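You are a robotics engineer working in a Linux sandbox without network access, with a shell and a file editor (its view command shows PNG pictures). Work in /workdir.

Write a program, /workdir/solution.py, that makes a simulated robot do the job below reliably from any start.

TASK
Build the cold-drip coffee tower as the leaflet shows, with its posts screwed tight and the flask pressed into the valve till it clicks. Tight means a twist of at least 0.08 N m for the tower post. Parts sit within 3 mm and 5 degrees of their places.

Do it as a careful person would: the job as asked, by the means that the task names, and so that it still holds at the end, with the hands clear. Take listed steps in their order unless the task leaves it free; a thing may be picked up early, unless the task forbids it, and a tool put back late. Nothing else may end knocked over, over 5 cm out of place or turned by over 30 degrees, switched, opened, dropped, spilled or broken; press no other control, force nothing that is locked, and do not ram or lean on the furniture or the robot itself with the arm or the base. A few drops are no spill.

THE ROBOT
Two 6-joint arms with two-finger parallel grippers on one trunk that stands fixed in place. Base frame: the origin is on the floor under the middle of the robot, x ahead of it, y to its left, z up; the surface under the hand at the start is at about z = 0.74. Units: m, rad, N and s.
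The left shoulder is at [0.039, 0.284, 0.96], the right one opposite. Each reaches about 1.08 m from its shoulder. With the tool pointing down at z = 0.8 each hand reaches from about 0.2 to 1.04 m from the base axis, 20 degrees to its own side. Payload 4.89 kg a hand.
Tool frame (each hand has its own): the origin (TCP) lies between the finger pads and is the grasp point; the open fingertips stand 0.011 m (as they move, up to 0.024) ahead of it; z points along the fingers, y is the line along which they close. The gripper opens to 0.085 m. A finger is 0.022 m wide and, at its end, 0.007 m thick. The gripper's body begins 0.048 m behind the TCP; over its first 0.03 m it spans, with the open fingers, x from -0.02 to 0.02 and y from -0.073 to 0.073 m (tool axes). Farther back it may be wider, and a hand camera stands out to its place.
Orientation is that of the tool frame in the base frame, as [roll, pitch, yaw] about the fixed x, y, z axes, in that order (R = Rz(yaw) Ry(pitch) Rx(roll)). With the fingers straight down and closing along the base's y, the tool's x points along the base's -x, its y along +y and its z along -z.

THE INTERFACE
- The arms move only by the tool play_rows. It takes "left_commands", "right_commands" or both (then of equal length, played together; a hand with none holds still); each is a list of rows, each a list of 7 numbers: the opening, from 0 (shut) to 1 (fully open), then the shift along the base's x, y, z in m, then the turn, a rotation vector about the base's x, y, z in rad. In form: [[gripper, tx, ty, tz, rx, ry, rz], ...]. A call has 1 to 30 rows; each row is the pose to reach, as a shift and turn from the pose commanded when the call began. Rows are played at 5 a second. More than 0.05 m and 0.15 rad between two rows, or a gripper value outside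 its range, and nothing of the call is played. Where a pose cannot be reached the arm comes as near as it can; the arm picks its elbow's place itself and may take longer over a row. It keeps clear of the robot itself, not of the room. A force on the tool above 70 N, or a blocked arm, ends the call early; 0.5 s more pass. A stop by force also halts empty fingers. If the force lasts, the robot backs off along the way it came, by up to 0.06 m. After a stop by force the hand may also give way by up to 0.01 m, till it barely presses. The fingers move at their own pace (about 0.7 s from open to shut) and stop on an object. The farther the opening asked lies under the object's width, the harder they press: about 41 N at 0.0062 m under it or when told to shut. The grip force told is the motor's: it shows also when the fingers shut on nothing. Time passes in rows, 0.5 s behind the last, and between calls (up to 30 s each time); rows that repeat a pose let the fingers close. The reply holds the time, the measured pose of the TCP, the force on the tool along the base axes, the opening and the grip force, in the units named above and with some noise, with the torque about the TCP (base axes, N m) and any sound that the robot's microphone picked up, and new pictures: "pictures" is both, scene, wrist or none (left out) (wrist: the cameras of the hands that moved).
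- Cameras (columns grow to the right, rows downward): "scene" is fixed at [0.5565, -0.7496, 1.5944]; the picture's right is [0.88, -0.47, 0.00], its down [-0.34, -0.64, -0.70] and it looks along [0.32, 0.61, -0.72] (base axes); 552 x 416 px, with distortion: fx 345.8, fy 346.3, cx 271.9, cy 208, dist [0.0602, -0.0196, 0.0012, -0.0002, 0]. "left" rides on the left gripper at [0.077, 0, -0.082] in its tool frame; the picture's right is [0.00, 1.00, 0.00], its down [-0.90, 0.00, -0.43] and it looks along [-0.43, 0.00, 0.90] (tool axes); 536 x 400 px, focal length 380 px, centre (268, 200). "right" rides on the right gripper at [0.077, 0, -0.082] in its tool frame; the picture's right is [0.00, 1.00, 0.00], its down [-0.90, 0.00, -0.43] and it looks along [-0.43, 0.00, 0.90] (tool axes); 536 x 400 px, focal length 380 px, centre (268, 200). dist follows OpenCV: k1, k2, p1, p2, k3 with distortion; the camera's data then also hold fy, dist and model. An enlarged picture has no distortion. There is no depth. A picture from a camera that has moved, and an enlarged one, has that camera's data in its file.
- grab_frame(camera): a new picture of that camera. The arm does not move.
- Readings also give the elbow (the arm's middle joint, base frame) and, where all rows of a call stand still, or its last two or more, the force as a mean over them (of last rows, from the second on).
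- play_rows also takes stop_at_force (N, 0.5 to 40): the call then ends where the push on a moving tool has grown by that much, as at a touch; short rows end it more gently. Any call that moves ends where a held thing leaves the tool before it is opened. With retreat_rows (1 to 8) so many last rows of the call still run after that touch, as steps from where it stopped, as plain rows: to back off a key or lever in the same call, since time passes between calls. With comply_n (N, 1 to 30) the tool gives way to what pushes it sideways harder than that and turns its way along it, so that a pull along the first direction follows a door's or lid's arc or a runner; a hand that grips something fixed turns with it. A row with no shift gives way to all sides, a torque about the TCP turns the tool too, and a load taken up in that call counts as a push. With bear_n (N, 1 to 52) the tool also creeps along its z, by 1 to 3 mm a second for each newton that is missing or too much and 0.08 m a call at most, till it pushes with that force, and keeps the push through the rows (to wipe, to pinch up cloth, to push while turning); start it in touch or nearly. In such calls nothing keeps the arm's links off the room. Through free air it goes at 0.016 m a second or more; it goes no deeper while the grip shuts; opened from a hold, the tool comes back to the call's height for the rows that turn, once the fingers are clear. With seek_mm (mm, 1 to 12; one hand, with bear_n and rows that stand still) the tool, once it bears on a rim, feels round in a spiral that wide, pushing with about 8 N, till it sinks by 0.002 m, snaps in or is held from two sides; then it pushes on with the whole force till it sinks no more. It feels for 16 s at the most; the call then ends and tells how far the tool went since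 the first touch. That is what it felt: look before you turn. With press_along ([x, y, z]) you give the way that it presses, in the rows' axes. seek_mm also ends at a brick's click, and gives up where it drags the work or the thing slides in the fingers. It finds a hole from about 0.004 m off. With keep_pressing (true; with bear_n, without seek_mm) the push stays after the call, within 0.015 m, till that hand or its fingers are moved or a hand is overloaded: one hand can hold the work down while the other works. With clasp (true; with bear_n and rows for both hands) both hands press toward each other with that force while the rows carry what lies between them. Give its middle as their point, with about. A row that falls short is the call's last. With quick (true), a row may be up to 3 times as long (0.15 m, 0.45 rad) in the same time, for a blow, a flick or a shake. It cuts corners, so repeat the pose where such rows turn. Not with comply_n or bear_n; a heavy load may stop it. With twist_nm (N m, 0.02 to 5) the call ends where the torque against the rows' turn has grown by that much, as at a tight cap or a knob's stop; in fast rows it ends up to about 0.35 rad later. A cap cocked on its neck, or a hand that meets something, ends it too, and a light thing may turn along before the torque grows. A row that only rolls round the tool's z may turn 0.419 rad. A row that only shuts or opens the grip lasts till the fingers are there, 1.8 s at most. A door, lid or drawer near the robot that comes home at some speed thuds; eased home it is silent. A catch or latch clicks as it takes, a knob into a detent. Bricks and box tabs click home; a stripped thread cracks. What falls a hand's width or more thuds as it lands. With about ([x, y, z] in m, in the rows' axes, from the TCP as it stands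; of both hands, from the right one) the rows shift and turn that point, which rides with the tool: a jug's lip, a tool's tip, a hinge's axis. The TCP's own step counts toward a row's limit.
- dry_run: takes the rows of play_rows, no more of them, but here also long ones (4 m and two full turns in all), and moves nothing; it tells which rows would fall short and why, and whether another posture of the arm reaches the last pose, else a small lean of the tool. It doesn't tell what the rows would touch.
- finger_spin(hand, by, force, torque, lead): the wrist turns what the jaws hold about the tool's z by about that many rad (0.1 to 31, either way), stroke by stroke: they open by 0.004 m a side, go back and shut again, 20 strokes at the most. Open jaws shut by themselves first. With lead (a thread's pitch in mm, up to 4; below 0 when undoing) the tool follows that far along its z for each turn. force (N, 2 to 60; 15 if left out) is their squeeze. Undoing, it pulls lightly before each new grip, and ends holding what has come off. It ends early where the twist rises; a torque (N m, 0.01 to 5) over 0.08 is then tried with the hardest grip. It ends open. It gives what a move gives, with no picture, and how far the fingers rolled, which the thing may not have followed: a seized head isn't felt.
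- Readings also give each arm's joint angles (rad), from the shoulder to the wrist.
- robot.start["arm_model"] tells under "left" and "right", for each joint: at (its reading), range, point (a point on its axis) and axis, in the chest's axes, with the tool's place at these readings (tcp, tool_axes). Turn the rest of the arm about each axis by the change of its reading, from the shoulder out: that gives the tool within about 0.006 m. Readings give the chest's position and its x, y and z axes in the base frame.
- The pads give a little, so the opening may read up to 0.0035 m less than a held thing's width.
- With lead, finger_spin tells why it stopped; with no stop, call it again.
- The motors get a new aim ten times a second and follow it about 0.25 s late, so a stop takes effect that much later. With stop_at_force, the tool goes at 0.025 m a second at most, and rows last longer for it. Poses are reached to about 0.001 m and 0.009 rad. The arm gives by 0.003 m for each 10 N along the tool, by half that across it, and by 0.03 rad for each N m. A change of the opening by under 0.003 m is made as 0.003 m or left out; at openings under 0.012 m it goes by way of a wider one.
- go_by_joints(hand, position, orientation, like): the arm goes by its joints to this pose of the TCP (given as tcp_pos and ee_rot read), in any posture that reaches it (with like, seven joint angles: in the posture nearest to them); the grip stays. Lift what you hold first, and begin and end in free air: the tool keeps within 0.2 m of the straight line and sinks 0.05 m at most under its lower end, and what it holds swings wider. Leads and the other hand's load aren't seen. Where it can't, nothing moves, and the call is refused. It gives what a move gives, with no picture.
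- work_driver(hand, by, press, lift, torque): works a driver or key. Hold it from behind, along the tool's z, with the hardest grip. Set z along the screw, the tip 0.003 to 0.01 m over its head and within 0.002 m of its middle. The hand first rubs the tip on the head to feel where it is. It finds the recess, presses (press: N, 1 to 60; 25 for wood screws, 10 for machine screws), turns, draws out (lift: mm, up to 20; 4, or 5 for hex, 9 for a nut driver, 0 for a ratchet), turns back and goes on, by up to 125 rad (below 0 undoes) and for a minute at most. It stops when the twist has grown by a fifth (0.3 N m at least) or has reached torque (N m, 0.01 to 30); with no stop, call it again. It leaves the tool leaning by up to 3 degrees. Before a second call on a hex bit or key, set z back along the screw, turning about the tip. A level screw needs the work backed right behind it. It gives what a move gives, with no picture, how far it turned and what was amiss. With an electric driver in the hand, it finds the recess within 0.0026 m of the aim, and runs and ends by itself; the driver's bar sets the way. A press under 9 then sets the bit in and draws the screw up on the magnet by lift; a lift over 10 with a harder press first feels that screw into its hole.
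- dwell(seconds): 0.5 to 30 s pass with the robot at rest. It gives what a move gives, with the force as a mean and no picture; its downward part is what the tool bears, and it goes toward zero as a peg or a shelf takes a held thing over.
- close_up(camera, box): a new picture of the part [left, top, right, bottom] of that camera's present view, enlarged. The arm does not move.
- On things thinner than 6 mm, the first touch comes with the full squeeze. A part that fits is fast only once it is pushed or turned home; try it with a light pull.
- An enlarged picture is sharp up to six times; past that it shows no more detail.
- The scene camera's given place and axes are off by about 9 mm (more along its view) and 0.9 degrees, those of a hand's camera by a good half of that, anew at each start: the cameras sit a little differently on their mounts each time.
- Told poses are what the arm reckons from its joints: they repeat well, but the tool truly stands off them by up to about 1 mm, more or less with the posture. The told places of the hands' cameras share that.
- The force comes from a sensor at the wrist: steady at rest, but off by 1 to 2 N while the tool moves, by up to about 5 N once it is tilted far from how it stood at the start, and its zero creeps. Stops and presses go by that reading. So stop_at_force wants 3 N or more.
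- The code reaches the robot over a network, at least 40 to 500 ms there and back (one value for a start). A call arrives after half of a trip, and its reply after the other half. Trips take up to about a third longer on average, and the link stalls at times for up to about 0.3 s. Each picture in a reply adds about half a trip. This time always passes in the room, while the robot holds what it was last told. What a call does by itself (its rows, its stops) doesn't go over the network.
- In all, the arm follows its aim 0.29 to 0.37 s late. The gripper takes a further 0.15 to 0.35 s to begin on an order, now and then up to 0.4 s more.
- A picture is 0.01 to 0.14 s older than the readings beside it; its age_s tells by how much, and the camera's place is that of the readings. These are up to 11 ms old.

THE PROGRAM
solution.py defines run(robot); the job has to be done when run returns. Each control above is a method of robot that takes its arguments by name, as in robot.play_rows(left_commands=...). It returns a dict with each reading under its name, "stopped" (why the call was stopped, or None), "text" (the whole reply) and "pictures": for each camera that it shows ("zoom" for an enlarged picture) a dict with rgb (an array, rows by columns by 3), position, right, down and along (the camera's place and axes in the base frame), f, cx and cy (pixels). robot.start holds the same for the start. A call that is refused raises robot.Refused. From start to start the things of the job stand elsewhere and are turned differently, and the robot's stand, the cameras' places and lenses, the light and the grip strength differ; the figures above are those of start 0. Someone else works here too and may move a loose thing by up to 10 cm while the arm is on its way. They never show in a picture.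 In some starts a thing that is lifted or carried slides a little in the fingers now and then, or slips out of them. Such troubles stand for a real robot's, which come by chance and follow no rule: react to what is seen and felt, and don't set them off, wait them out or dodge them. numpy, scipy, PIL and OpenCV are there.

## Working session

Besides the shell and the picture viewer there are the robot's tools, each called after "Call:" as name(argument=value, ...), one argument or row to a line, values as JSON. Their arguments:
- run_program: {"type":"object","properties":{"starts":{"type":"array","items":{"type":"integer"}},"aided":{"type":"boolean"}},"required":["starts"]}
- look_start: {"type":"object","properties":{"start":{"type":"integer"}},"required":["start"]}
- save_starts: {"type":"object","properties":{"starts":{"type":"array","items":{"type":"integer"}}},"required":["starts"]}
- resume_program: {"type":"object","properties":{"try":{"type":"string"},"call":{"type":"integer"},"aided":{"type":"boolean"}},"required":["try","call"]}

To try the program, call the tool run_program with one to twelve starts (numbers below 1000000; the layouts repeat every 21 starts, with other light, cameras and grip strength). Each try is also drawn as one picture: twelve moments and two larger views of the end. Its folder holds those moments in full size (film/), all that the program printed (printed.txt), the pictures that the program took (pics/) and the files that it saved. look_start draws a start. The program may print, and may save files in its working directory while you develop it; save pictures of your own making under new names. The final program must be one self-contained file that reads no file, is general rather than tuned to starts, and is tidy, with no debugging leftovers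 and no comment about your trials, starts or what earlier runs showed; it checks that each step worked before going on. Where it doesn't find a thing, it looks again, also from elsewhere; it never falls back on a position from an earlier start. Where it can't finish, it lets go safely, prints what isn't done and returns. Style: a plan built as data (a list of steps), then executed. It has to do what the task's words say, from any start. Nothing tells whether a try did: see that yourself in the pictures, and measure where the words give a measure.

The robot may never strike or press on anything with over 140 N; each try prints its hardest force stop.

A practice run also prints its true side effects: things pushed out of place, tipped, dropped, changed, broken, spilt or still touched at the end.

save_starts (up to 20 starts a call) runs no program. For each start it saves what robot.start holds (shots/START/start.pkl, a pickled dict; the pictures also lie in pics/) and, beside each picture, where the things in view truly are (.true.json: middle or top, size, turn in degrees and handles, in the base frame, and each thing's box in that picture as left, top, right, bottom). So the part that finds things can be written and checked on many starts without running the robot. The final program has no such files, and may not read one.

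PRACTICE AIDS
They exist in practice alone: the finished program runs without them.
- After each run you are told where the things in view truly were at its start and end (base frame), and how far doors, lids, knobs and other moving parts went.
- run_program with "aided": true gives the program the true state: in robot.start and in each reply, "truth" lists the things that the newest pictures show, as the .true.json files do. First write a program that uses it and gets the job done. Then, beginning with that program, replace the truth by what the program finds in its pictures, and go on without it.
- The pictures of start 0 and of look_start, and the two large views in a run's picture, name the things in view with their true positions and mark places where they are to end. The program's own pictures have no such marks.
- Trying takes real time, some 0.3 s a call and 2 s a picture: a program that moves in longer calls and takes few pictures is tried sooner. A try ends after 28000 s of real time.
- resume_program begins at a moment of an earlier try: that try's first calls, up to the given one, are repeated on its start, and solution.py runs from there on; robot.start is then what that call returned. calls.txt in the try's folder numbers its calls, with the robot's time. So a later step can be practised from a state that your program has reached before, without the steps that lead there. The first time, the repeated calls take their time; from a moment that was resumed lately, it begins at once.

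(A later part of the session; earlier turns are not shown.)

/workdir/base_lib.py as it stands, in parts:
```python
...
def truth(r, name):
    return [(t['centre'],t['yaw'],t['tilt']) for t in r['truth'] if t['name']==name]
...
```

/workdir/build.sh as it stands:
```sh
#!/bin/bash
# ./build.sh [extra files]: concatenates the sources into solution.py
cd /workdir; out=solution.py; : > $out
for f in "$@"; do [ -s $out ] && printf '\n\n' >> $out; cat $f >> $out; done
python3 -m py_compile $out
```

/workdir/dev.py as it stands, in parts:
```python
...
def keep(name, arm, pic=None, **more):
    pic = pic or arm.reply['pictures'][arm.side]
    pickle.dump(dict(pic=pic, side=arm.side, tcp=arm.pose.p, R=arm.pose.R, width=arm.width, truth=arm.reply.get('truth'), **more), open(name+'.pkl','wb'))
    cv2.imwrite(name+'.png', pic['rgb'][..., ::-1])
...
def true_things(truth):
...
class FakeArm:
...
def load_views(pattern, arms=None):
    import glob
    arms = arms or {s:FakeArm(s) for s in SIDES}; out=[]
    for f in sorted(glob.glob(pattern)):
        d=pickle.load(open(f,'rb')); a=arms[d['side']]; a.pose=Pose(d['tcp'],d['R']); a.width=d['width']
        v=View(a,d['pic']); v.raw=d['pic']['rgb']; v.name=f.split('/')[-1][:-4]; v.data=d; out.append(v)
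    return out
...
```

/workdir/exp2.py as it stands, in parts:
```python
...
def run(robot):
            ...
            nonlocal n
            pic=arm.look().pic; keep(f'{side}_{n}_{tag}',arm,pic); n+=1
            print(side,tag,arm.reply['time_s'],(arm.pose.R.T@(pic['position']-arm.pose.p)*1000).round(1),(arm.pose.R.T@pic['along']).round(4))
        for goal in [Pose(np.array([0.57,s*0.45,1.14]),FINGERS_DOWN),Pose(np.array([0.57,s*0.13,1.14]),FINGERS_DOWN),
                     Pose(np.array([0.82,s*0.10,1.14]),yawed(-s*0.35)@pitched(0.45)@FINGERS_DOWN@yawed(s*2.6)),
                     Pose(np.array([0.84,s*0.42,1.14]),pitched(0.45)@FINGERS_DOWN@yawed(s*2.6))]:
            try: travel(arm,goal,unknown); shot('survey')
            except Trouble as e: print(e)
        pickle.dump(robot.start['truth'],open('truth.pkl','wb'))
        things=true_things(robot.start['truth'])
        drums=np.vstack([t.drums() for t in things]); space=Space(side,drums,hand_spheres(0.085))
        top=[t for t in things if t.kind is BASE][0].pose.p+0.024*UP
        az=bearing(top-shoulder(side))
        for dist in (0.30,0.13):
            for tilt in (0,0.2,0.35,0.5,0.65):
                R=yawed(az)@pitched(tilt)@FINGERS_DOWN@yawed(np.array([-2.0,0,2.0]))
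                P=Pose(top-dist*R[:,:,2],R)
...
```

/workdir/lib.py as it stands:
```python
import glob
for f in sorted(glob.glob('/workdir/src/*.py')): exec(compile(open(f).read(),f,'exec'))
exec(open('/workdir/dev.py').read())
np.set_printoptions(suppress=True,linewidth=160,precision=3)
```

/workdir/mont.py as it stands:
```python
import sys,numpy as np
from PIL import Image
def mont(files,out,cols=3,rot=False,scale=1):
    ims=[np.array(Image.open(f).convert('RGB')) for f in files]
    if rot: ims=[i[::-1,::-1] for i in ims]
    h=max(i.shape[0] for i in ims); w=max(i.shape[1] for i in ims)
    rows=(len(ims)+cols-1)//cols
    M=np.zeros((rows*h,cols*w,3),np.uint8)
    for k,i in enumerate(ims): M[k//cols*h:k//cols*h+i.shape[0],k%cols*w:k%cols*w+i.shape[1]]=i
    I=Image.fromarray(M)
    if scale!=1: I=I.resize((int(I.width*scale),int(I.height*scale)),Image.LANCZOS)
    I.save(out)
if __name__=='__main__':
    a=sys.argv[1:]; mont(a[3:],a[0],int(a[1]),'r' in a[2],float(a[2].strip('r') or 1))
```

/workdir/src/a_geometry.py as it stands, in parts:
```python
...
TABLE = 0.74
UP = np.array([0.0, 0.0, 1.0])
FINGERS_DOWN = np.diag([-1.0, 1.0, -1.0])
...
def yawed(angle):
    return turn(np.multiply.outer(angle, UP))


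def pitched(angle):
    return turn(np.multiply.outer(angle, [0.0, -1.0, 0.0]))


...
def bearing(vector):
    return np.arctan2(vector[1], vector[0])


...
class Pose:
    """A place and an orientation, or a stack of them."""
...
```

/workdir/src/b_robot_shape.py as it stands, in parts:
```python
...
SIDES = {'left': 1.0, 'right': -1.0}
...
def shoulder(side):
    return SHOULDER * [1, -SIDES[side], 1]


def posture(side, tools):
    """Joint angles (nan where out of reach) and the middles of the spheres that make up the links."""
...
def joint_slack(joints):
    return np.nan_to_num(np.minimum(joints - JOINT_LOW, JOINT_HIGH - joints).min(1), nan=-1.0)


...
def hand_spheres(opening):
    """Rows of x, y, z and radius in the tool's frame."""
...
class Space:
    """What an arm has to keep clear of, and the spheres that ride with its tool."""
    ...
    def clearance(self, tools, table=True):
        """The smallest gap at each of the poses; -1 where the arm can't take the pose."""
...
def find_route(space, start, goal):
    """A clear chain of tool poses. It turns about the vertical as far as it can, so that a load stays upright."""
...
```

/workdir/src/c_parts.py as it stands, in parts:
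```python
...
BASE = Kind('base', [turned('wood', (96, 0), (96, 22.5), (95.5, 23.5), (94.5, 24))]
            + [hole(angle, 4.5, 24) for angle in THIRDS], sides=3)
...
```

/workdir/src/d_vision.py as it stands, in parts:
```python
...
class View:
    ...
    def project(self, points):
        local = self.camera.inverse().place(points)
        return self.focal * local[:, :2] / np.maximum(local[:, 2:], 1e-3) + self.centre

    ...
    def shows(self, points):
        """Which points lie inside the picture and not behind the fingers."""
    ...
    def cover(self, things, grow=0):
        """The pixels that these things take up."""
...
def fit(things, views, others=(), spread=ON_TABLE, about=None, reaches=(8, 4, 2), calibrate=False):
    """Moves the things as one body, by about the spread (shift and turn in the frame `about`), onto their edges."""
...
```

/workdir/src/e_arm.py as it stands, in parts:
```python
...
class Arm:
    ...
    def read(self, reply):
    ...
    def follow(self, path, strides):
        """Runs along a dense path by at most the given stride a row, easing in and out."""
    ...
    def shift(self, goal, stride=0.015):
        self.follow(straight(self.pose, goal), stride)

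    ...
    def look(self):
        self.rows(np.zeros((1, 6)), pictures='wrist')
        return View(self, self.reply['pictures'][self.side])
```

View /workdir/v/a.png

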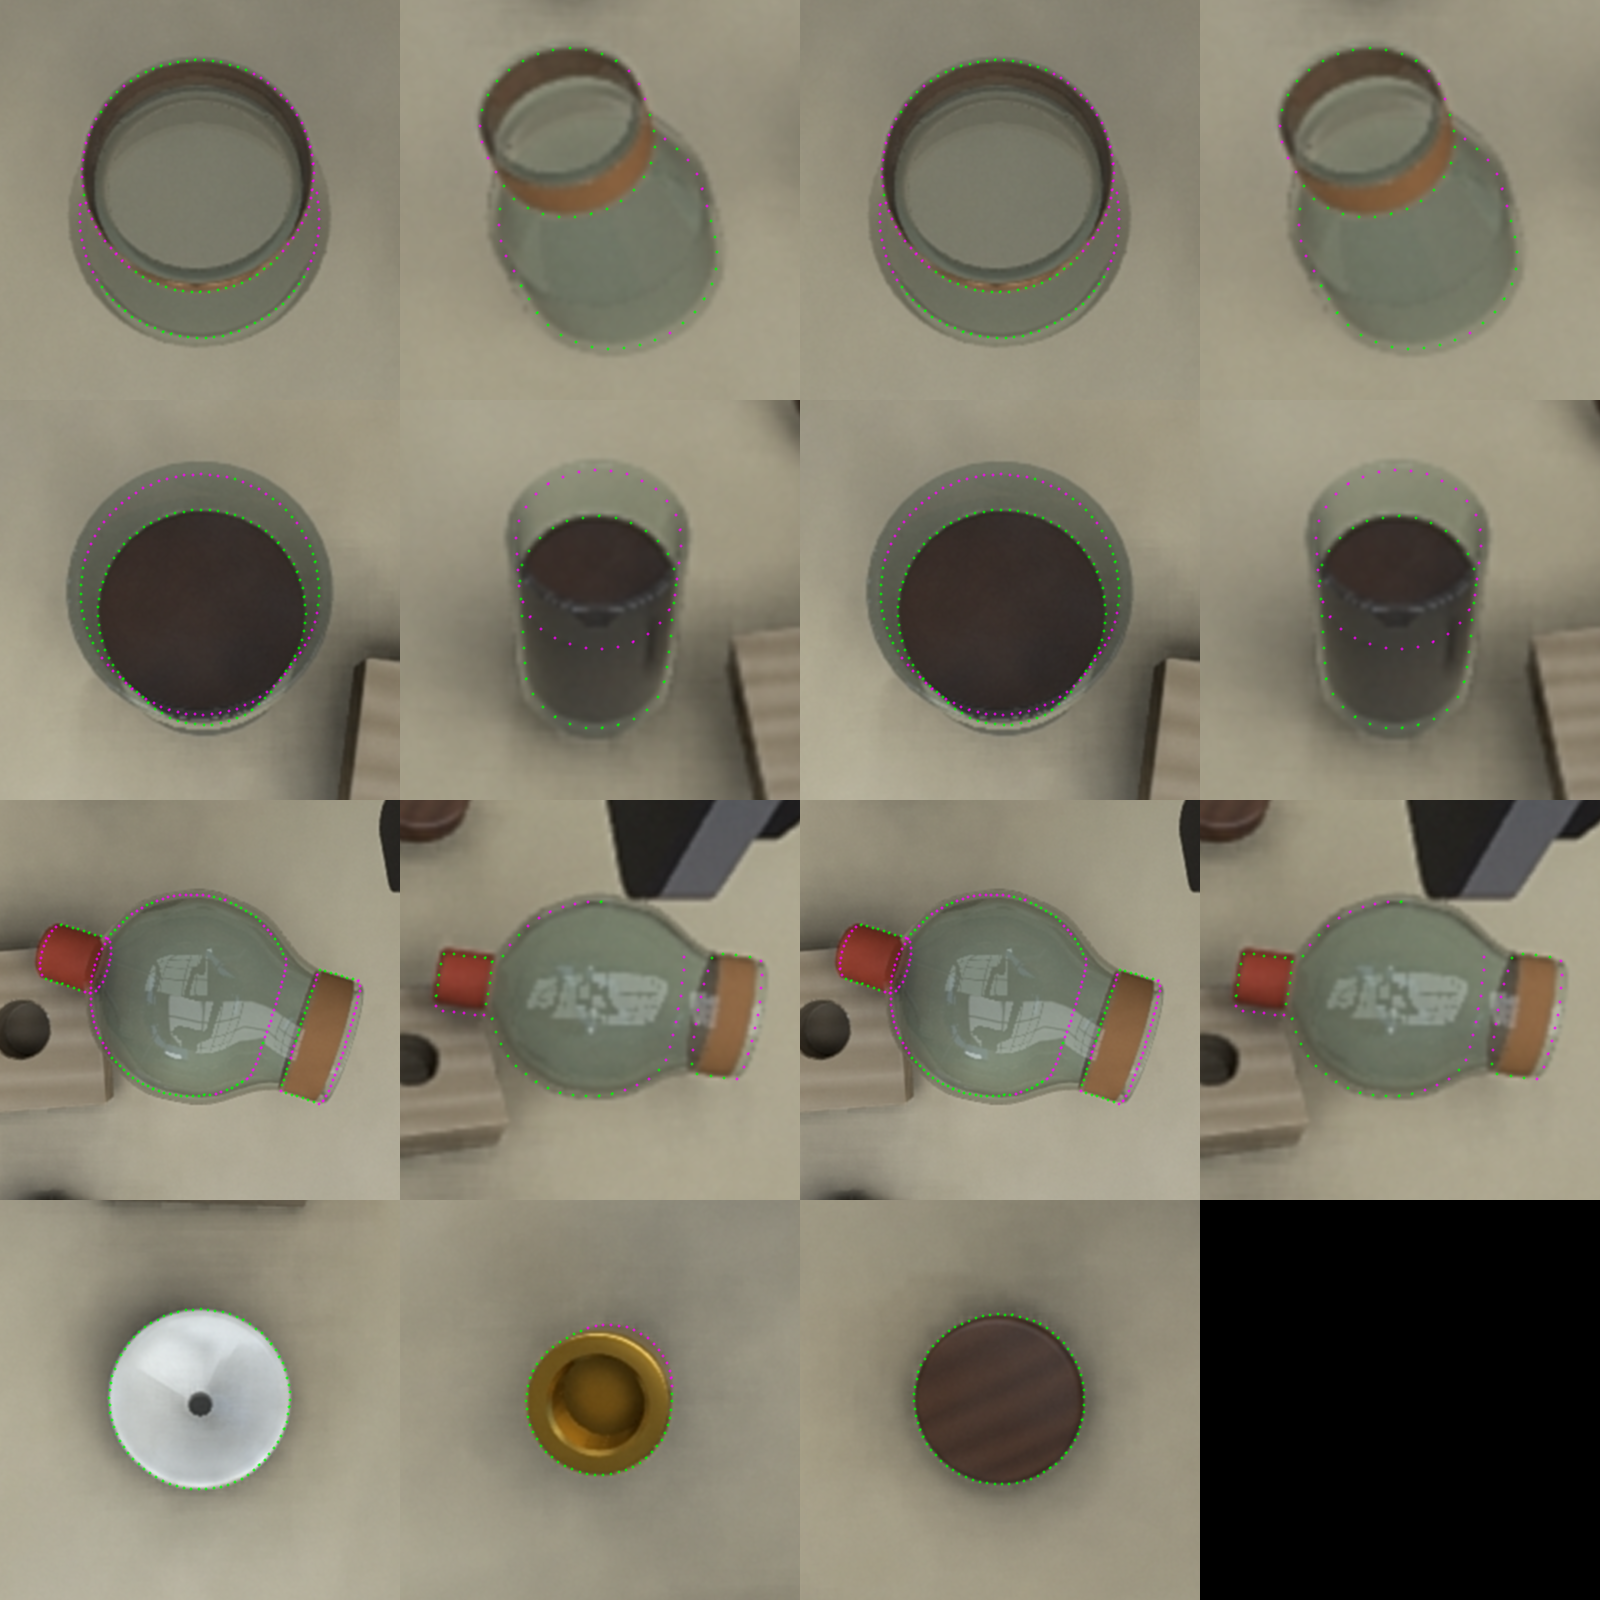

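View /workdir/v/b.png

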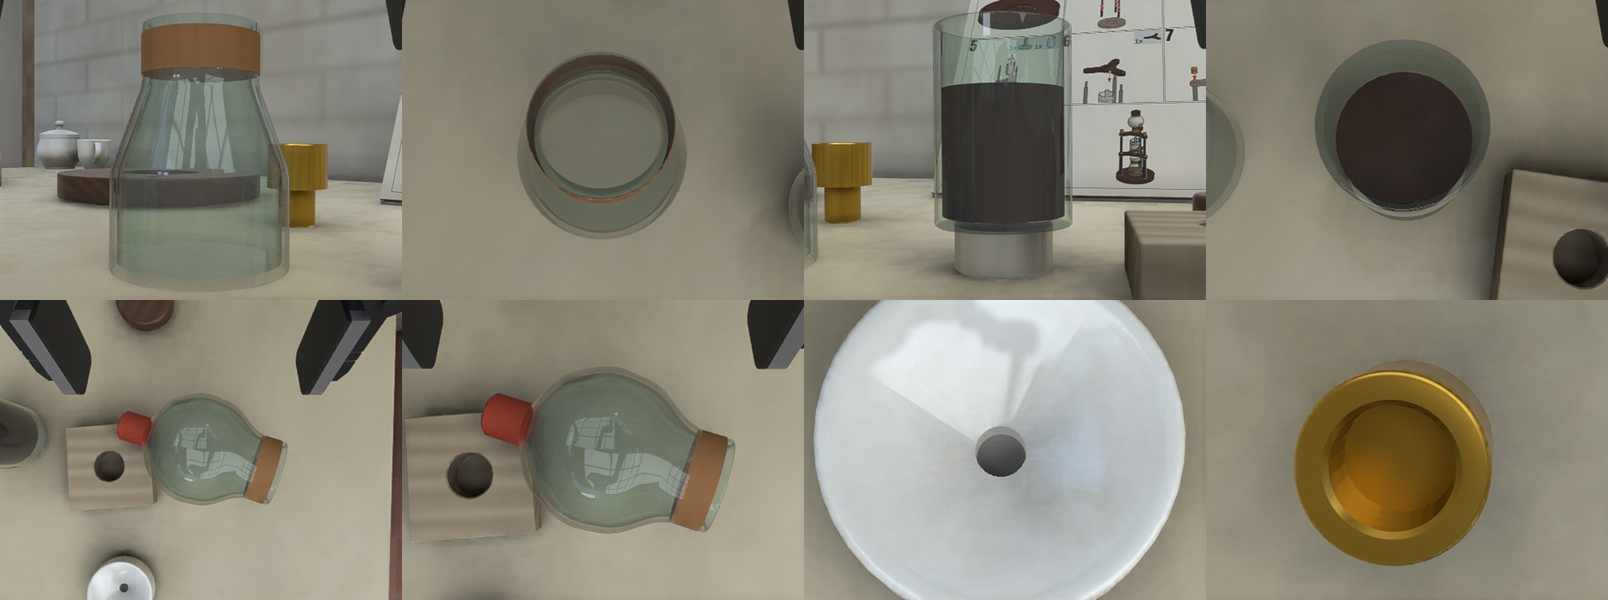

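```bash
cd /workdir; cat > exp4.py <<'EOF'
def travel(arm, goal, drums):
    space=Space(arm.side, drums, hand_spheres(arm.opening))
    path=find_route(space, arm.pose, goal)
    arm.follow(path, np.clip(0.8*space.clearance(path)[1:],0.008,0.04))
def run(robot):
    arms={s:Arm(robot,s) for s in SIDES}
    pickle.dump(robot.start['truth'],open('truth.pkl','wb'))
    things=true_things(robot.start['truth'])
    drums=np.vstack([t.drums() for t in things])
    park={s:Pose(np.array([0.45,0.55*SIDES[s],1.14]),FINGERS_DOWN) for s in SIDES}
    none=np.zeros((0,8))
    for a in arms.values(): a.shift(Pose(np.r_[a.pose.p[:2],1.14],a.pose.R),0.04)
    travel(arms['left'],park['left'],none)
    for side in ('right','left'):
        arm=arms[side]; s=SIDES[side]; n=0
        for x,y,R in [(0.57,0.45,FINGERS_DOWN),(0.57,0.13,FINGERS_DOWN),(0.82,0.10,yawed(-0.35*s)@pitched(0.45)@FINGERS_DOWN@yawed(2.6*s)),(0.84,0.42,pitched(0.45)@FINGERS_DOWN@yawed(2.6*s))]:
            travel(arm,Pose(np.array([x,y*s,1.14]),R),none); arm.look(); keep(f'{side}_{n}_survey',arm); n+=1
        space=Space(side,drums,hand_spheres(0.085)); base=things[[t.kind for t in things].index(BASE)]
        top=base.pose.p+0.024*UP; az=bearing(top-shoulder(side))
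        for dist in (0.30,0.13):
            for tilt in (0,0.2,0.35,0.5,0.65):
                R=yawed(az)@pitched(tilt)@FINGERS_DOWN@yawed(np.array([-2.0,0,2.0]))
                P=Pose(top-dist*R[:,:,2],R)
                ok=(space.clearance(P)>0.015)&(joint_slack(posture(side,P)[0])>0.15)
                if (joint_slack(posture(side,P)[0])>0.15).all(): break
            for k in ((0,1,2) if (dist>0.2)==(s<0) else (2,1,0)):
                if ok[k]:
                    try: travel(arm,P[k],drums); arm.look(); keep(f'{side}_{n}_cal',arm); n+=1
                    except Trouble as e: print(e)
        travel(arm,park[side],drums)
EOF
./build.sh src/[a-e]_*.py dev.py exp4.py; grep -n "park\|yawed" exp2.py | head
```

```text
9:    park={s:Pose(np.array([0.45,0.55*SIDES[s],1.12]),FINGERS_DOWN) for s in SIDES}
10:    travel(arms['left'],park['left'],unknown)
19:                     Pose(np.array([0.82,s*0.10,1.14]),yawed(-s*0.35)@pitched(0.45)@FINGERS_DOWN@yawed(s*2.6)),
20:                     Pose(np.array([0.84,s*0.42,1.14]),pitched(0.45)@FINGERS_DOWN@yawed(s*2.6))]:
30:                R=yawed(az)@pitched(tilt)@FINGERS_DOWN@yawed(np.array([-2.0,0,2.0]))
38:        travel(arm,park[side],drums)
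```

Call:
run_program(
  starts=[1],
  aided=true,
)

```text
start 1: the program ran to its end; ended at 118 s after 49 calls; force stops 0; side effects: none; picture: runs/016_start1/film.png
truly, at the start (base frame, m): weighted tower base middle [0.798, 0.078, 0.752], turned 96.0 degrees; brass finial middle [0.744, -0.295, 0.751], turned -103.0 degrees; brass finial middle [0.937, -0.277, 0.751], turned 40.0 degrees; brass finial middle [0.826, -0.346, 0.751], turned -35.0 degrees; large cup holder middle [0.739, 0.299, 0.747], turned -90.0 degrees; small cup holder middle [0.809, 0.649, 0.747], turned -7.0 degrees; glass carafe middle [0.863, -0.083, 0.79], turned 84.0 degrees; china funnel middle [0.694, -0.144, 0.751], turned 137.0 degrees; grounds cup middle [0.742, -0.382, 0.789], turned 58.0 degrees; drip spreader middle [0.647, 0.082, 0.762], turned -7.0 degrees; drip valve middle [1.041, 0.069, 0.766], turned 29.0 degrees; flask lid middle [0.973, -0.11, 0.75], turned -127.0 degrees; tower post middle [0.891, 0.45, 0.894], turned -56.0 degrees; tower post middle [0.922, 0.405, 0.894], turned -56.0 degrees; tower post middle [0.953, 0.359, 0.894], turned -56.0 degrees; water flask middle [0.825, -0.203, 0.808], turned -71.0 degrees
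truly, at the end (base frame, m): weighted tower base middle [0.798, 0.078, 0.752], turned 96.0 degrees; brass finial middle [0.744, -0.295, 0.751], turned -103.0 degrees; brass finial middle [0.937, -0.277, 0.751], turned 40.0 degrees; brass finial middle [0.826, -0.346, 0.751], turned -35.0 degrees; large cup holder middle [0.739, 0.299, 0.747], turned -90.0 degrees; small cup holder middle [0.809, 0.649, 0.747], turned -7.0 degrees; glass carafe middle [0.863, -0.083, 0.79], turned 84.0 degrees; china funnel middle [0.694, -0.144, 0.751], turned 137.0 degrees; grounds cup middle [0.742, -0.382, 0.789], turned 58.0 degrees; drip spreader middle [0.647, 0.082, 0.762], turned -7.0 degrees; drip valve middle [1.041, 0.069, 0.766], turned 29.0 degrees; flask lid middle [0.973, -0.11, 0.75], turned -127.0 degrees; tower post middle [0.891, 0.45, 0.894], turned -56.0 degrees; tower post middle [0.922, 0.405, 0.894], turned -56.0 degrees; tower post middle [0.953, 0.359, 0.894], turned -56.0 degrees; water flask middle [0.825, -0.203, 0.808], turned -71.0 degrees
```

Call:
run_program(
  starts=[0,2,5,8,11,14,17],
  aided=true,
)

```text
start 0: the program ran to its end; ended at 114 s after 49 calls; force stops 0; side effects: none; picture: runs/017_start0/film.png
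truly, at the start (base frame, m): weighted tower base middle [0.758, 0.097, 0.752], turned -92.0 degrees; brass finial middle [0.671, -0.321, 0.751], turned -32.0 degrees; brass finial middle [0.794, -0.136, 0.751], turned 18.0 degrees; brass finial middle [0.901, 0.076, 0.751], turned 0.0 degrees; large cup holder middle [0.686, 0.316, 0.747], turned 14.0 degrees; small cup holder middle [0.775, 0.583, 0.747], turned -3.0 degrees; glass carafe middle [0.679, -0.085, 0.79], turned -2.0 degrees; china funnel middle [0.641, -0.194, 0.751], turned 35.0 degrees; grounds cup middle [0.87, -0.302, 0.789], turned 173.0 degrees; drip spreader middle [0.74, -0.367, 0.762], turned -170.0 degrees; drip valve middle [0.83, -0.08, 0.766], turned 63.0 degrees; flask lid middle [0.827, -0.201, 0.75], turned 26.0 degrees; tower post middle [0.893, 0.385, 0.894], turned -110.0 degrees; tower post middle [0.874, 0.334, 0.894], turned -110.0 degrees; tower post middle [0.855, 0.282, 0.894], turned -110.0 degrees; water flask middle [0.571, -0.354, 0.781], turned -107.0 degrees
truly, at the end (base frame, m): weighted tower base middle [0.758, 0.097, 0.752], turned -92.0 degrees; brass finial middle [0.671, -0.321, 0.751], turned -32.0 degrees; brass finial middle [0.794, -0.136, 0.751], turned 18.0 degrees; brass finial middle [0.901, 0.076, 0.751], turned 0.0 degrees; large cup holder middle [0.686, 0.316, 0.747], turned 14.0 degrees; small cup holder middle [0.775, 0.583, 0.747], turned -3.0 degrees; glass carafe middle [0.679, -0.085, 0.79], turned -2.0 degrees; china funnel middle [0.641, -0.194, 0.751], turned 35.0 degrees; grounds cup middle [0.87, -0.302, 0.789], turned 173.0 degrees; drip spreader middle [0.74, -0.367, 0.762], turned -170.0 degrees; drip valve middle [0.83, -0.08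, 0.766], turned 63.0 degrees; flask lid middle [0.827, -0.201, 0.75], turned 26.0 degrees; tower post middle [0.893, 0.385, 0.894], turned -110.0 degrees; tower post middle [0.874, 0.334, 0.894], turned -110.0 degrees; tower post middle [0.855, 0.282, 0.894], turned -110.0 degrees; water flask middle [0.571, -0.354, 0.781], turned -107.0 degrees

start 2: the program ran to its end; ended at 116 s after 49 calls; force stops 0; side effects: none; picture: runs/017_start2/film.png
truly, at the start (base frame, m): weighted tower base middle [0.786, -0.04, 0.752], turned 176.0 degrees; brass finial middle [0.916, 0.072, 0.751], turned -172.0 degrees; brass finial middle [0.63, -0.06, 0.751], turned 66.0 degrees; brass finial middle [0.741, -0.499, 0.751], turned -53.0 degrees; large cup holder middle [0.658, 0.165, 0.747], turned -97.0 degrees; small cup holder middle [0.661, 0.373, 0.747], turned 112.0 degrees; glass carafe middle [0.63, -0.229, 0.79], turned -68.0 degrees; china funnel middle [0.737, -0.236, 0.751], turned 117.0 degrees; grounds cup middle [0.624, -0.422, 0.789], turned 159.0 degrees; drip spreader middle [0.839, -0.41, 0.762], turned 155.0 degrees; drip valve middle [0.747, -0.336, 0.766], turned 42.0 degrees; flask lid middle [0.93, -0.466, 0.75], turned 85.0 degrees; tower post middle [0.941, 0.256, 0.894], turned -124.0 degrees; tower post middle [0.911, 0.21, 0.894], turned -124.0 degrees; tower post middle [0.88, 0.164, 0.894], turned -124.0 degrees; water flask middle [0.943, -0.271, 0.781], turned -44.0 degrees
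truly, at the end (base frame, m): weighted tower base middle [0.786, -0.04, 0.752], turned 176.0 degrees; brass finial middle [0.916, 0.072, 0.751], turned -172.0 degrees; brass finial middle [0.63, -0.06, 0.751], turned 66.0 degrees; brass finial middle [0.741, -0.499, 0.751], turned -53.0 degrees; large cup holder middle [0.658, 0.165, 0.747], turned -97.0 degrees; small cup holder middle [0.661, 0.373, 0.747], turned 112.0 degrees; glass carafe middle [0.63, -0.229, 0.79], turned -68.0 degrees; china funnel middle [0.737, -0.236, 0.751], turned 117.0 degrees; grounds cup middle [0.624, -0.422, 0.789], turned 159.0 degrees; drip spreader middle [0.839, -0.41, 0.762], turned 155.0 degrees; drip valve middle [0.747, -0.336, 0.766], turned 42.0 degrees; flask lid middle [0.93, -0.466, 0.75], turned 85.0 degrees; tower post middle [0.941, 0.256, 0.894], turned -124.0 degrees; tower post middle [0.911, 0.21, 0.894], turned -124.0 degrees; tower post middle [0.88, 0.164, 0.894], turned -124.0 degrees; water flask middle [0.943, -0.271, 0.781], turned -44.0 degrees

start 5: the program ran to its end; ended at 120 s after 49 calls; force stops 0; side effects: none; picture: runs/017_start5/film.png
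truly, at the start (base frame, m): weighted tower base middle [0.786, 0.068, 0.752], turned -176.0 degrees; brass finial middle [0.612, 0.092, 0.751], turned -19.0 degrees; brass finial middle [0.611, -0.047, 0.751], turned -164.0 degrees; brass finial middle [0.949, -0.396, 0.751], turned 131.0 degrees; large cup holder middle [0.699, 0.27, 0.747], turned -90.0 degrees; small cup holder middle [0.754, 0.509, 0.747], turned -30.0 degrees; glass carafe middle [0.635, -0.145, 0.79], turned 30.0 degrees; china funnel middle [0.611, -0.332, 0.751], turned 35.0 degrees; grounds cup middle [0.763, -0.099, 0.789], turned -8.0 degrees; drip spreader middle [0.842, -0.187, 0.762], turned -178.0 degrees; drip valve middle [0.691, -0.249, 0.766], turned -30.0 degrees; flask lid middle [0.864, -0.093, 0.75], turned -25.0 degrees; tower post middle [0.852, 0.351, 0.894], turned -65.0 degrees; tower post middle [0.875, 0.3, 0.894], turned -65.0 degrees; tower post middle [0.898, 0.251, 0.894], turned -65.0 degrees; water flask middle [0.725, -0.338, 0.808], turned -93.0 degrees
truly, at the end (base frame, m): weighted tower base middle [0.786, 0.068, 0.752], turned -176.0 degrees; brass finial middle [0.612, 0.092, 0.751], turned -19.0 degrees; brass finial middle [0.611, -0.047, 0.751], turned -164.0 degrees; brass finial middle [0.949, -0.396, 0.751], turned 131.0 degrees; large cup holder middle [0.699, 0.27, 0.747], turned -90.0 degrees; small cup holder middle [0.754, 0.509, 0.747], turned -30.0 degrees; glass carafe middle [0.635, -0.145, 0.79], turned 30.0 degrees; china funnel middle [0.611, -0.332, 0.751], turned 35.0 degrees; grounds cup middle [0.763, -0.099, 0.789], turned -8.0 degrees; drip spreader middle [0.842, -0.187, 0.762], turned -178.0 degrees; drip valve middle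 [0.691, -0.249, 0.766], turned -30.0 degrees; flask lid middle [0.864, -0.093, 0.75], turned -25.0 degrees; tower post middle [0.852, 0.351, 0.894], turned -65.0 degrees; tower post middle [0.875, 0.3, 0.894], turned -65.0 degrees; tower post middle [0.898, 0.251, 0.894], turned -65.0 degrees; water flask middle [0.725, -0.338, 0.808], turned -93.0 degrees

start 8: the program ran to its end; ended at 114 s after 49 calls; force stops 0; side effects: none; picture: runs/017_start8/film.png
truly, at the start (base frame, m): weighted tower base middle [0.9, 0.033, 0.752], turned -76.0 degrees; brass finial middle [0.703, -0.18, 0.751], turned 120.0 degrees; brass finial middle [0.632, 0.037, 0.751], turned -27.0 degrees; brass finial middle [0.904, -0.218, 0.751], turned -123.0 degrees; large cup holder middle [0.656, 0.241, 0.747], turned 20.0 degrees; small cup holder middle [0.692, 0.498, 0.747], turned 137.0 degrees; glass carafe middle [0.613, -0.112, 0.79], turned -43.0 degrees; china funnel middle [0.641, -0.39, 0.751], turned -90.0 degrees; grounds cup middle [0.781, -0.479, 0.789], turned -167.0 degrees; drip spreader middle [0.726, -0.015, 0.762], turned 141.0 degrees; drip valve middle [0.925, -0.125, 0.766], turned 109.0 degrees; flask lid middle [0.914, -0.289, 0.75], turned 41.0 degrees; tower post middle [0.885, 0.37, 0.894], turned -97.0 degrees; tower post middle [0.878, 0.315, 0.894], turned -97.0 degrees; tower post middle [0.872, 0.261, 0.894], turned -97.0 degrees; water flask middle [0.622, -0.314, 0.781], turned -51.0 degrees
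truly, at the end (base frame, m): weighted tower base middle [0.9, 0.033, 0.752], turned -76.0 degrees; brass finial middle [0.703, -0.18, 0.751], turned 120.0 degrees; brass finial middle [0.632, 0.037, 0.751], turned -27.0 degrees; brass finial middle [0.904, -0.218, 0.751], turned -123.0 degrees; large cup holder middle [0.656, 0.241, 0.747], turned 20.0 degrees; small cup holder middle [0.692, 0.498, 0.747], turned 137.0 degrees; glass carafe middle [0.613, -0.112, 0.79], turned -43.0 degrees; china funnel middle [0.641, -0.39, 0.751], turned -90.0 degrees; grounds cup middle [0.781, -0.479, 0.789], turned -167.0 degrees; drip spreader middle [0.726, -0.015, 0.762], turned 141.0 degrees; drip valve middle [0.925, -0.125, 0.766], turned 109.0 degrees; flask lid middle [0.914, -0.289, 0.75], turned 41.0 degrees; tower post middle [0.885, 0.37, 0.894], turned -97.0 degrees; tower post middle [0.878, 0.315, 0.894], turned -97.0 degrees; tower post middle [0.872, 0.261, 0.894], turned -97.0 degrees; water flask middle [0.622, -0.314, 0.781], turned -51.0 degrees

start 11: the program ran to its end; ended at 134 s after 49 calls; force stops 0; side effects: none; picture: runs/017_start11/film.png
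truly, at the start (base frame, m): weighted tower base middle [0.868, 0.009, 0.752], turned 87.0 degrees; brass finial middle [0.658, -0.468, 0.751], turned -73.0 degrees; brass finial middle [0.72, -0.114, 0.751], turned 134.0 degrees; brass finial middle [0.702, -0.056, 0.751], turned -78.0 degrees; large cup holder middle [0.662, 0.253, 0.747], turned -102.0 degrees; small cup holder middle [0.749, 0.487, 0.747], turned -4.0 degrees; glass carafe middle [0.61, -0.097, 0.79], turned 144.0 degrees; china funnel middle [0.63, -0.24, 0.751], turned 109.0 degrees; grounds cup middle [0.911, -0.379, 0.789], turned 134.0 degrees; drip spreader middle [0.726, -0.268, 0.762], turned 161.0 degrees; drip valve middle [0.87, -0.198, 0.766], turned 142.0 degrees; flask lid middle [0.889, -0.285, 0.75], turned -177.0 degrees; tower post middle [0.941, 0.318, 0.894], turned -117.0 degrees; tower post middle [0.916, 0.269, 0.894], turned -117.0 degrees; tower post middle [0.892, 0.22, 0.894], turned -117.0 degrees; water flask middle [0.726, -0.373, 0.808], turned -83.0 degrees
truly, at the end (base frame, m): weighted tower base middle [0.868, 0.009, 0.752], turned 87.0 degrees; brass finial middle [0.658, -0.468, 0.751], turned -73.0 degrees; brass finial middle [0.72, -0.114, 0.751], turned 134.0 degrees; brass finial middle [0.702, -0.056, 0.751], turned -78.0 degrees; large cup holder middle [0.662, 0.253, 0.747], turned -102.0 degrees; small cup holder middle [0.749, 0.487, 0.747], turned -4.0 degrees; glass carafe middle [0.61, -0.097, 0.79], turned 144.0 degrees; china funnel middle [0.63, -0.24, 0.751], turned 109.0 degrees; grounds cup middle [0.911, -0.379, 0.789], turned 134.0 degrees; drip spreader middle [0.726, -0.268, 0.762], turned 161.0 degrees; drip valve middle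 [0.87, -0.198, 0.766], turned 142.0 degrees; flask lid middle [0.889, -0.285, 0.75], turned -177.0 degrees; tower post middle [0.941, 0.318, 0.894], turned -117.0 degrees; tower post middle [0.916, 0.269, 0.894], turned -117.0 degrees; tower post middle [0.892, 0.22, 0.894], turned -117.0 degrees; water flask middle [0.726, -0.373, 0.808], turned -83.0 degrees

start 14: the program ran to its end; ended at 116 s after 49 calls; force stops 0; side effects: none; picture: runs/017_start14/film.png
truly, at the start (base frame, m): weighted tower base middle [0.944, 0.017, 0.752], turned -91.0 degrees; brass finial middle [0.657, 0.001, 0.751], turned 58.0 degrees; brass finial middle [0.635, -0.176, 0.751], turned -134.0 degrees; brass finial middle [0.884, -0.132, 0.751], turned -29.0 degrees; large cup holder middle [0.649, 0.232, 0.747], turned -92.0 degrees; small cup holder middle [0.684, 0.441, 0.747], turned 124.0 degrees; glass carafe middle [0.696, 0.083, 0.79], turned -90.0 degrees; china funnel middle [0.674, -0.083, 0.751], turned 111.0 degrees; grounds cup middle [0.726, -0.171, 0.789], turned 93.0 degrees; drip spreader middle [0.956, -0.285, 0.762], turned 165.0 degrees; drip valve middle [0.661, -0.296, 0.766], turned -43.0 degrees; flask lid middle [0.852, -0.218, 0.75], turned 79.0 degrees; tower post middle [0.874, 0.391, 0.894], turned -104.0 degrees; tower post middle [0.861, 0.337, 0.894], turned -104.0 degrees; tower post middle [0.847, 0.284, 0.894], turned -104.0 degrees; water flask middle [0.771, -0.419, 0.808], turned -121.0 degrees
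truly, at the end (base frame, m): weighted tower base middle [0.944, 0.017, 0.752], turned -91.0 degrees; brass finial middle [0.657, 0.001, 0.751], turned 58.0 degrees; brass finial middle [0.635, -0.176, 0.751], turned -134.0 degrees; brass finial middle [0.884, -0.132, 0.751], turned -29.0 degrees; large cup holder middle [0.649, 0.232, 0.747], turned -92.0 degrees; small cup holder middle [0.684, 0.441, 0.747], turned 124.0 degrees; glass carafe middle [0.696, 0.083, 0.79], turned -90.0 degrees; china funnel middle [0.674, -0.083, 0.751], turned 111.0 degrees; grounds cup middle [0.726, -0.171, 0.789], turned 93.0 degrees; drip spreader middle [0.956, -0.285, 0.762], turned 165.0 degrees; drip valve middle [0.661, -0.296, 0.766], turned -43.0 degrees; flask lid middle [0.852, -0.218, 0.75], turned 79.0 degrees; tower post middle [0.874, 0.391, 0.894], turned -104.0 degrees; tower post middle [0.861, 0.337, 0.894], turned -104.0 degrees; tower post middle [0.847, 0.284, 0.894], turned -104.0 degrees; water flask middle [0.771, -0.419, 0.808], turned -121.0 degrees

start 17: the program ran to its end; ended at 121 s after 49 calls; force stops 0; side effects: none; picture: runs/017_start17/film.png
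truly, at the start (base frame, m): weighted tower base middle [0.751, 0.098, 0.752], turned -86.0 degrees; brass finial middle [0.945, 0.151, 0.751], turned 29.0 degrees; brass finial middle [0.882, 0.092, 0.751], turned 3.0 degrees; brass finial middle [0.835, -0.232, 0.751], turned 87.0 degrees; large cup holder middle [0.69, 0.357, 0.747], turned -85.0 degrees; small cup holder middle [0.789, 0.6, 0.747], turned -110.0 degrees; glass carafe middle [0.706, -0.171, 0.79], turned 143.0 degrees; china funnel middle [0.591, 0.164, 0.751], turned 155.0 degrees; grounds cup middle [0.611, -0.3, 0.789], turned 176.0 degrees; drip spreader middle [0.847, -0.081, 0.762], turned -83.0 degrees; drip valve middle [0.903, -0.237, 0.766], turned -68.0 degrees; flask lid middle [0.951, 0.041, 0.75], turned -173.0 degrees; tower post middle [0.845, 0.394, 0.894], turned -71.0 degrees; tower post middle [0.863, 0.342, 0.894], turned -71.0 degrees; tower post middle [0.88, 0.29, 0.894], turned -71.0 degrees; water flask middle [0.718, -0.299, 0.808], turned -65.0 degrees
truly, at the end (base frame, m): weighted tower base middle [0.751, 0.098, 0.752], turned -86.0 degrees; brass finial middle [0.945, 0.151, 0.751], turned 29.0 degrees; brass finial middle [0.882, 0.092, 0.751], turned 3.0 degrees; brass finial middle [0.835, -0.232, 0.751], turned 87.0 degrees; large cup holder middle [0.69, 0.357, 0.747], turned -85.0 degrees; small cup holder middle [0.789, 0.6, 0.747], turned -110.0 degrees; glass carafe middle [0.706, -0.171, 0.79], turned 143.0 degrees; china funnel middle [0.591, 0.164, 0.751], turned 155.0 degrees; grounds cup middle [0.611, -0.3, 0.789], turned 176.0 degrees; drip spreader middle [0.847, -0.081, 0.762], turned -83.0 degrees; drip valve middle [0.903, -0.237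, 0.766], turned -68.0 degrees; flask lid middle [0.951, 0.041, 0.75], turned -173.0 degrees; tower post middle [0.845, 0.394, 0.894], turned -71.0 degrees; tower post middle [0.863, 0.342, 0.894], turned -71.0 degrees; tower post middle [0.88, 0.29, 0.894], turned -71.0 degrees; water flask middle [0.718, -0.299, 0.808], turned -65.0 degrees
```

```bash
cd /workdir; python3 mont.py v/a.png 4 r0.75 runs/016_start1/*_survey.png runs/017_start2/*_survey.png
```

```text
(no output)
```

View /workdir/v/a.png

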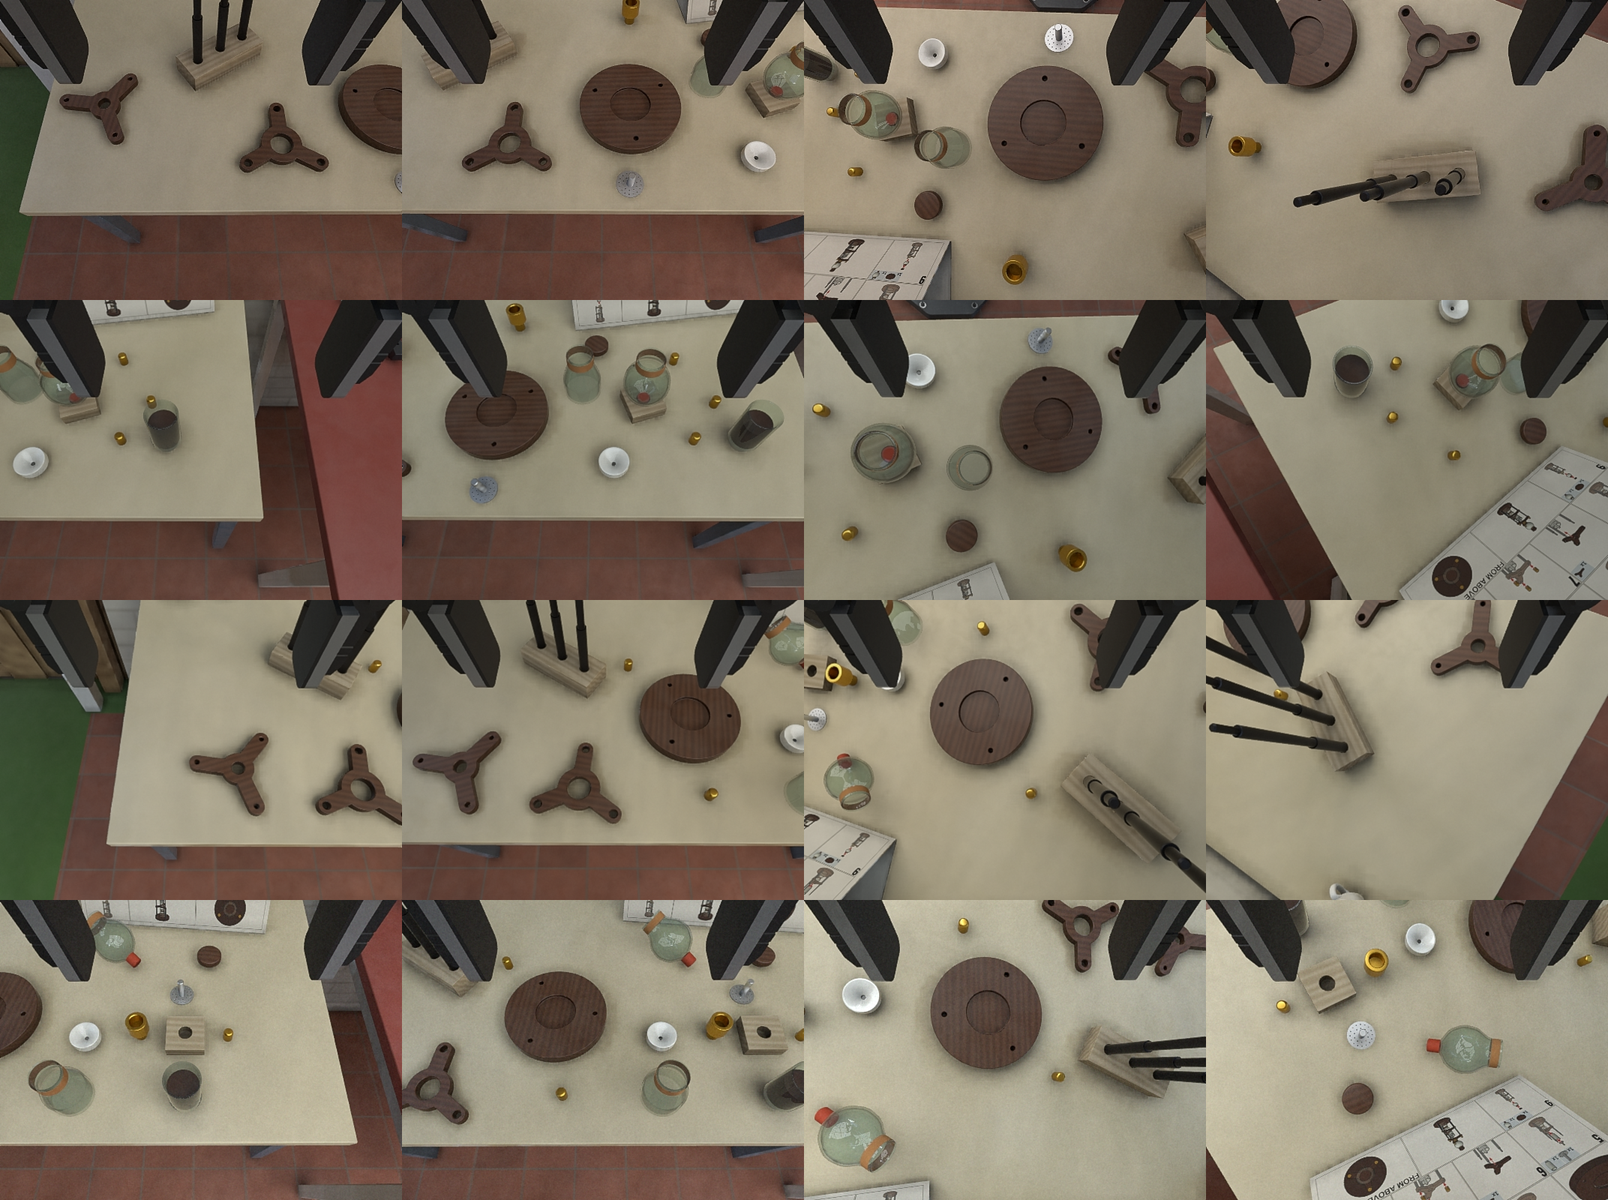

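```bash
cd /workdir; cat > ds.py <<'EOF'
exec(open('/workdir/lib.py').read())
DIRS=['runs/016_start1']+['runs/017_start%d'%s for s in (0,2,5,8,11,14,17)]+['runs/014_start3']
def dataset(d, calibrate=True):
    arms={s:FakeArm(s) for s in SIDES}; S=load_views(d+'/*_survey.pkl',arms); C=load_views(d+'/*_cal.pkl',arms)
    T=true_things(pickle.load(open(d+'/truth.pkl','rb')))
    if calibrate:
        base=[t for t in T if t.kind is BASE][0]
        for side in SIDES: fit([base],[v for v in C if v.arm.side==side],T,reaches=(16,12,8,4,2,2),calibrate=True)
    return arms,S,C,T
EOF
cat > t.py <<'EOF'
exec(open('ds.py').read())
for d in DIRS:
    arms,S,C,T=dataset(d,False)
    for side in SIDES:
        out=[]
        for v in [v for v in S+C if v.arm.side==side][:8]:
            g=np.stack(np.meshgrid(np.arange(0.6,0.98,0.01),np.arange(-0.52,0.6,0.01),[TABLE]),-1).reshape(-1,3)
            g=g[v.shows(g)]; uv=v.project(g).round().astype(int); uv=uv[~v.cover(T,8)[uv[:,1],uv[:,0]]]
            t=v.tones[uv[:,1],uv[:,0]]; m=np.median(t,0); s=1.48*np.median(np.abs(t-m),0)
            out.append('%3d %3d (%d %d)'%(*(m[1:]*1000),*(s[1:]*1000)))
        print(d[-7:],side[0],(arms[side].table_tint*100).round(),' | '.join(out))
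EOF
python3 t.py
```

```text
_start1 l [  7. -14.]   0  -4 (8 17) |   7 -18 (12 18) |  10 -12 (7 14) |  -1   6 (8 12) |   9  -6 (5 8) |  10 -16 (8 14) |   0  -2 (12 22) |   0  -6 (13 22)
_start1 r [  4. -16.]  -2  -1 (3 12) |  -6   1 (4 13) | -11  11 (8 16) |  -6   4 (4 15) | -17  20 (11 16) | -19  17 (12 24) |  -8   9 (5 14) |  -9   8 (7 13)
_start0 l [  5. -13.]   0  -3 (7 13) |   9 -16 (11 19) |  12 -16 (8 12) |  -1   4 (8 13) |  10 -12 (7 12) |  13 -23 (8 13) |   0   0 (14 28) |   4  -9 (13 22)
_start0 r [  7. -16.]  -2   0 (7 9) |  -5   4 (8 13) | -10  15 (10 15) |  -6   8 (7 12) | -19  26 (16 28) | -16  22 (15 25) |  -8  11 (9 14) | -12  19 (8 16)
_start2 l [  4. -14.]   0  -5 (5 13) |   7 -21 (11 20) |  13 -20 (9 14) |  -1   1 (5 9) |  15 -26 (5 13) |  19 -37 (4 10) |   5 -13 (13 24) |   9 -20 (15 31)
_start2 r [  4. -15.]   0  -1 (6 10) |  -5   7 (9 15) | -10  16 (10 15) |  -2   8 (7 11) | -14  24 (11 18) | -10  14 (13 26) |  -6  15 (8 14) |  -7  15 (9 18)
_start5 l [  8. -12.]   0  -6 (6 14) |   9 -24 (11 21) |  13 -20 (7 13) |  -2   3 (6 11) |  11 -11 (6 12) |  16 -25 (7 11) |   2  -9 (14 26) |   5 -11 (12 18)
_start5 r [  7. -16.]  -1  -4 (7 11) |  -3   2 (9 14) |  -8   7 (9 14) |  -5   4 (7 13) | -12  16 (14 20) | -13  14 (14 24) |  -5   5 (9 12) |  -9  16 (10 17)
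_start8 l [  5. -14.]   0  -6 (8 15) |   7 -22 (13 23) |  13 -20 (11 15) |   0   0 (8 12) |  13 -15 (9 11) |  16 -31 (7 9) |   3 -10 (10 16) |   5 -13 (9 12)
_start8 r [ 13. -21.]  -1  -3 (4 9) |  -4   2 (7 13) | -11  17 (9 14) |  -4   4 (5 9) | -20  29 (12 25) | -15  16 (14 30) |  -8  14 (5 10) | -12  25 (9 17)
start11 l [ 4. -8.]   1  -7 (6 13) |  10 -20 (10 18) |  10 -15 (9 13) |   0   1 (5 9) |  10 -12 (7 9) |  20 -31 (4 7) |   5  -9 (9 17) |   9 -15 (13 25)
start11 r [-6. -6.]   0  -1 (5 8) |  -4   5 (9 15) |  -9  14 (11 15) |  -1   4 (5 8) | -13  21 (11 15) | -15  25 (14 25) |  -6  14 (7 11) | -12  16 (8 16)
start14 l [  4. -14.]   0  -6 (5 15) |   7 -27 (7 19) |   8 -22 (6 15) |  -1   0 (5 12) |   6 -18 (5 11) |  13 -39 (3 7) |   5 -16 (5 11) |   3 -12 (4 11)
start14 r [  4. -18.]   0  -6 (4 10) |  -1   2 (5 14) |  -6  14 (6 16) |  -1   3 (4 11) | -10  28 (8 21) |  -7  22 (9 17) |  -5  13 (6 11) |  -7  20 (7 19)
start17 l [  3. -12.]  -1  -5 (6 13) |   9 -22 (11 16) |  11 -16 (6 13) |  -2   2 (6 13) |  10 -10 (5 10) |  13 -23 (6 12) |   0  -3 (13 27) |  -1  -2 (14 23)
start17 r [  7. -15.]  -1  -2 (3 10) |  -4  -3 (5 10) | -10   6 (6 13) |  -5   2 (4 14) | -15  16 (12 20) | -16  11 (13 24) |  -8   2 (4 11) | -10   5 (5 13)
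_start3 l [  4. -11.]   1  -5 (6 14) |   5 -18 (9 14) |  11  -9 (6 11) |  -1   7 (6 12) |   0   0 (6 12) |  10 -16 (4 6) |   6   0 (6 10) |   2   5 (6 10)
_start3 r [  4. -13.]  -1  -1 (3 10) |  -4  -2 (5 9) |  -8   4 (8 14) |  -4  -3 (4 13) | -19  20 (8 14) | -18  21 (10 16) |  -7   6 (5 9) | -14  18 (10 16)
```

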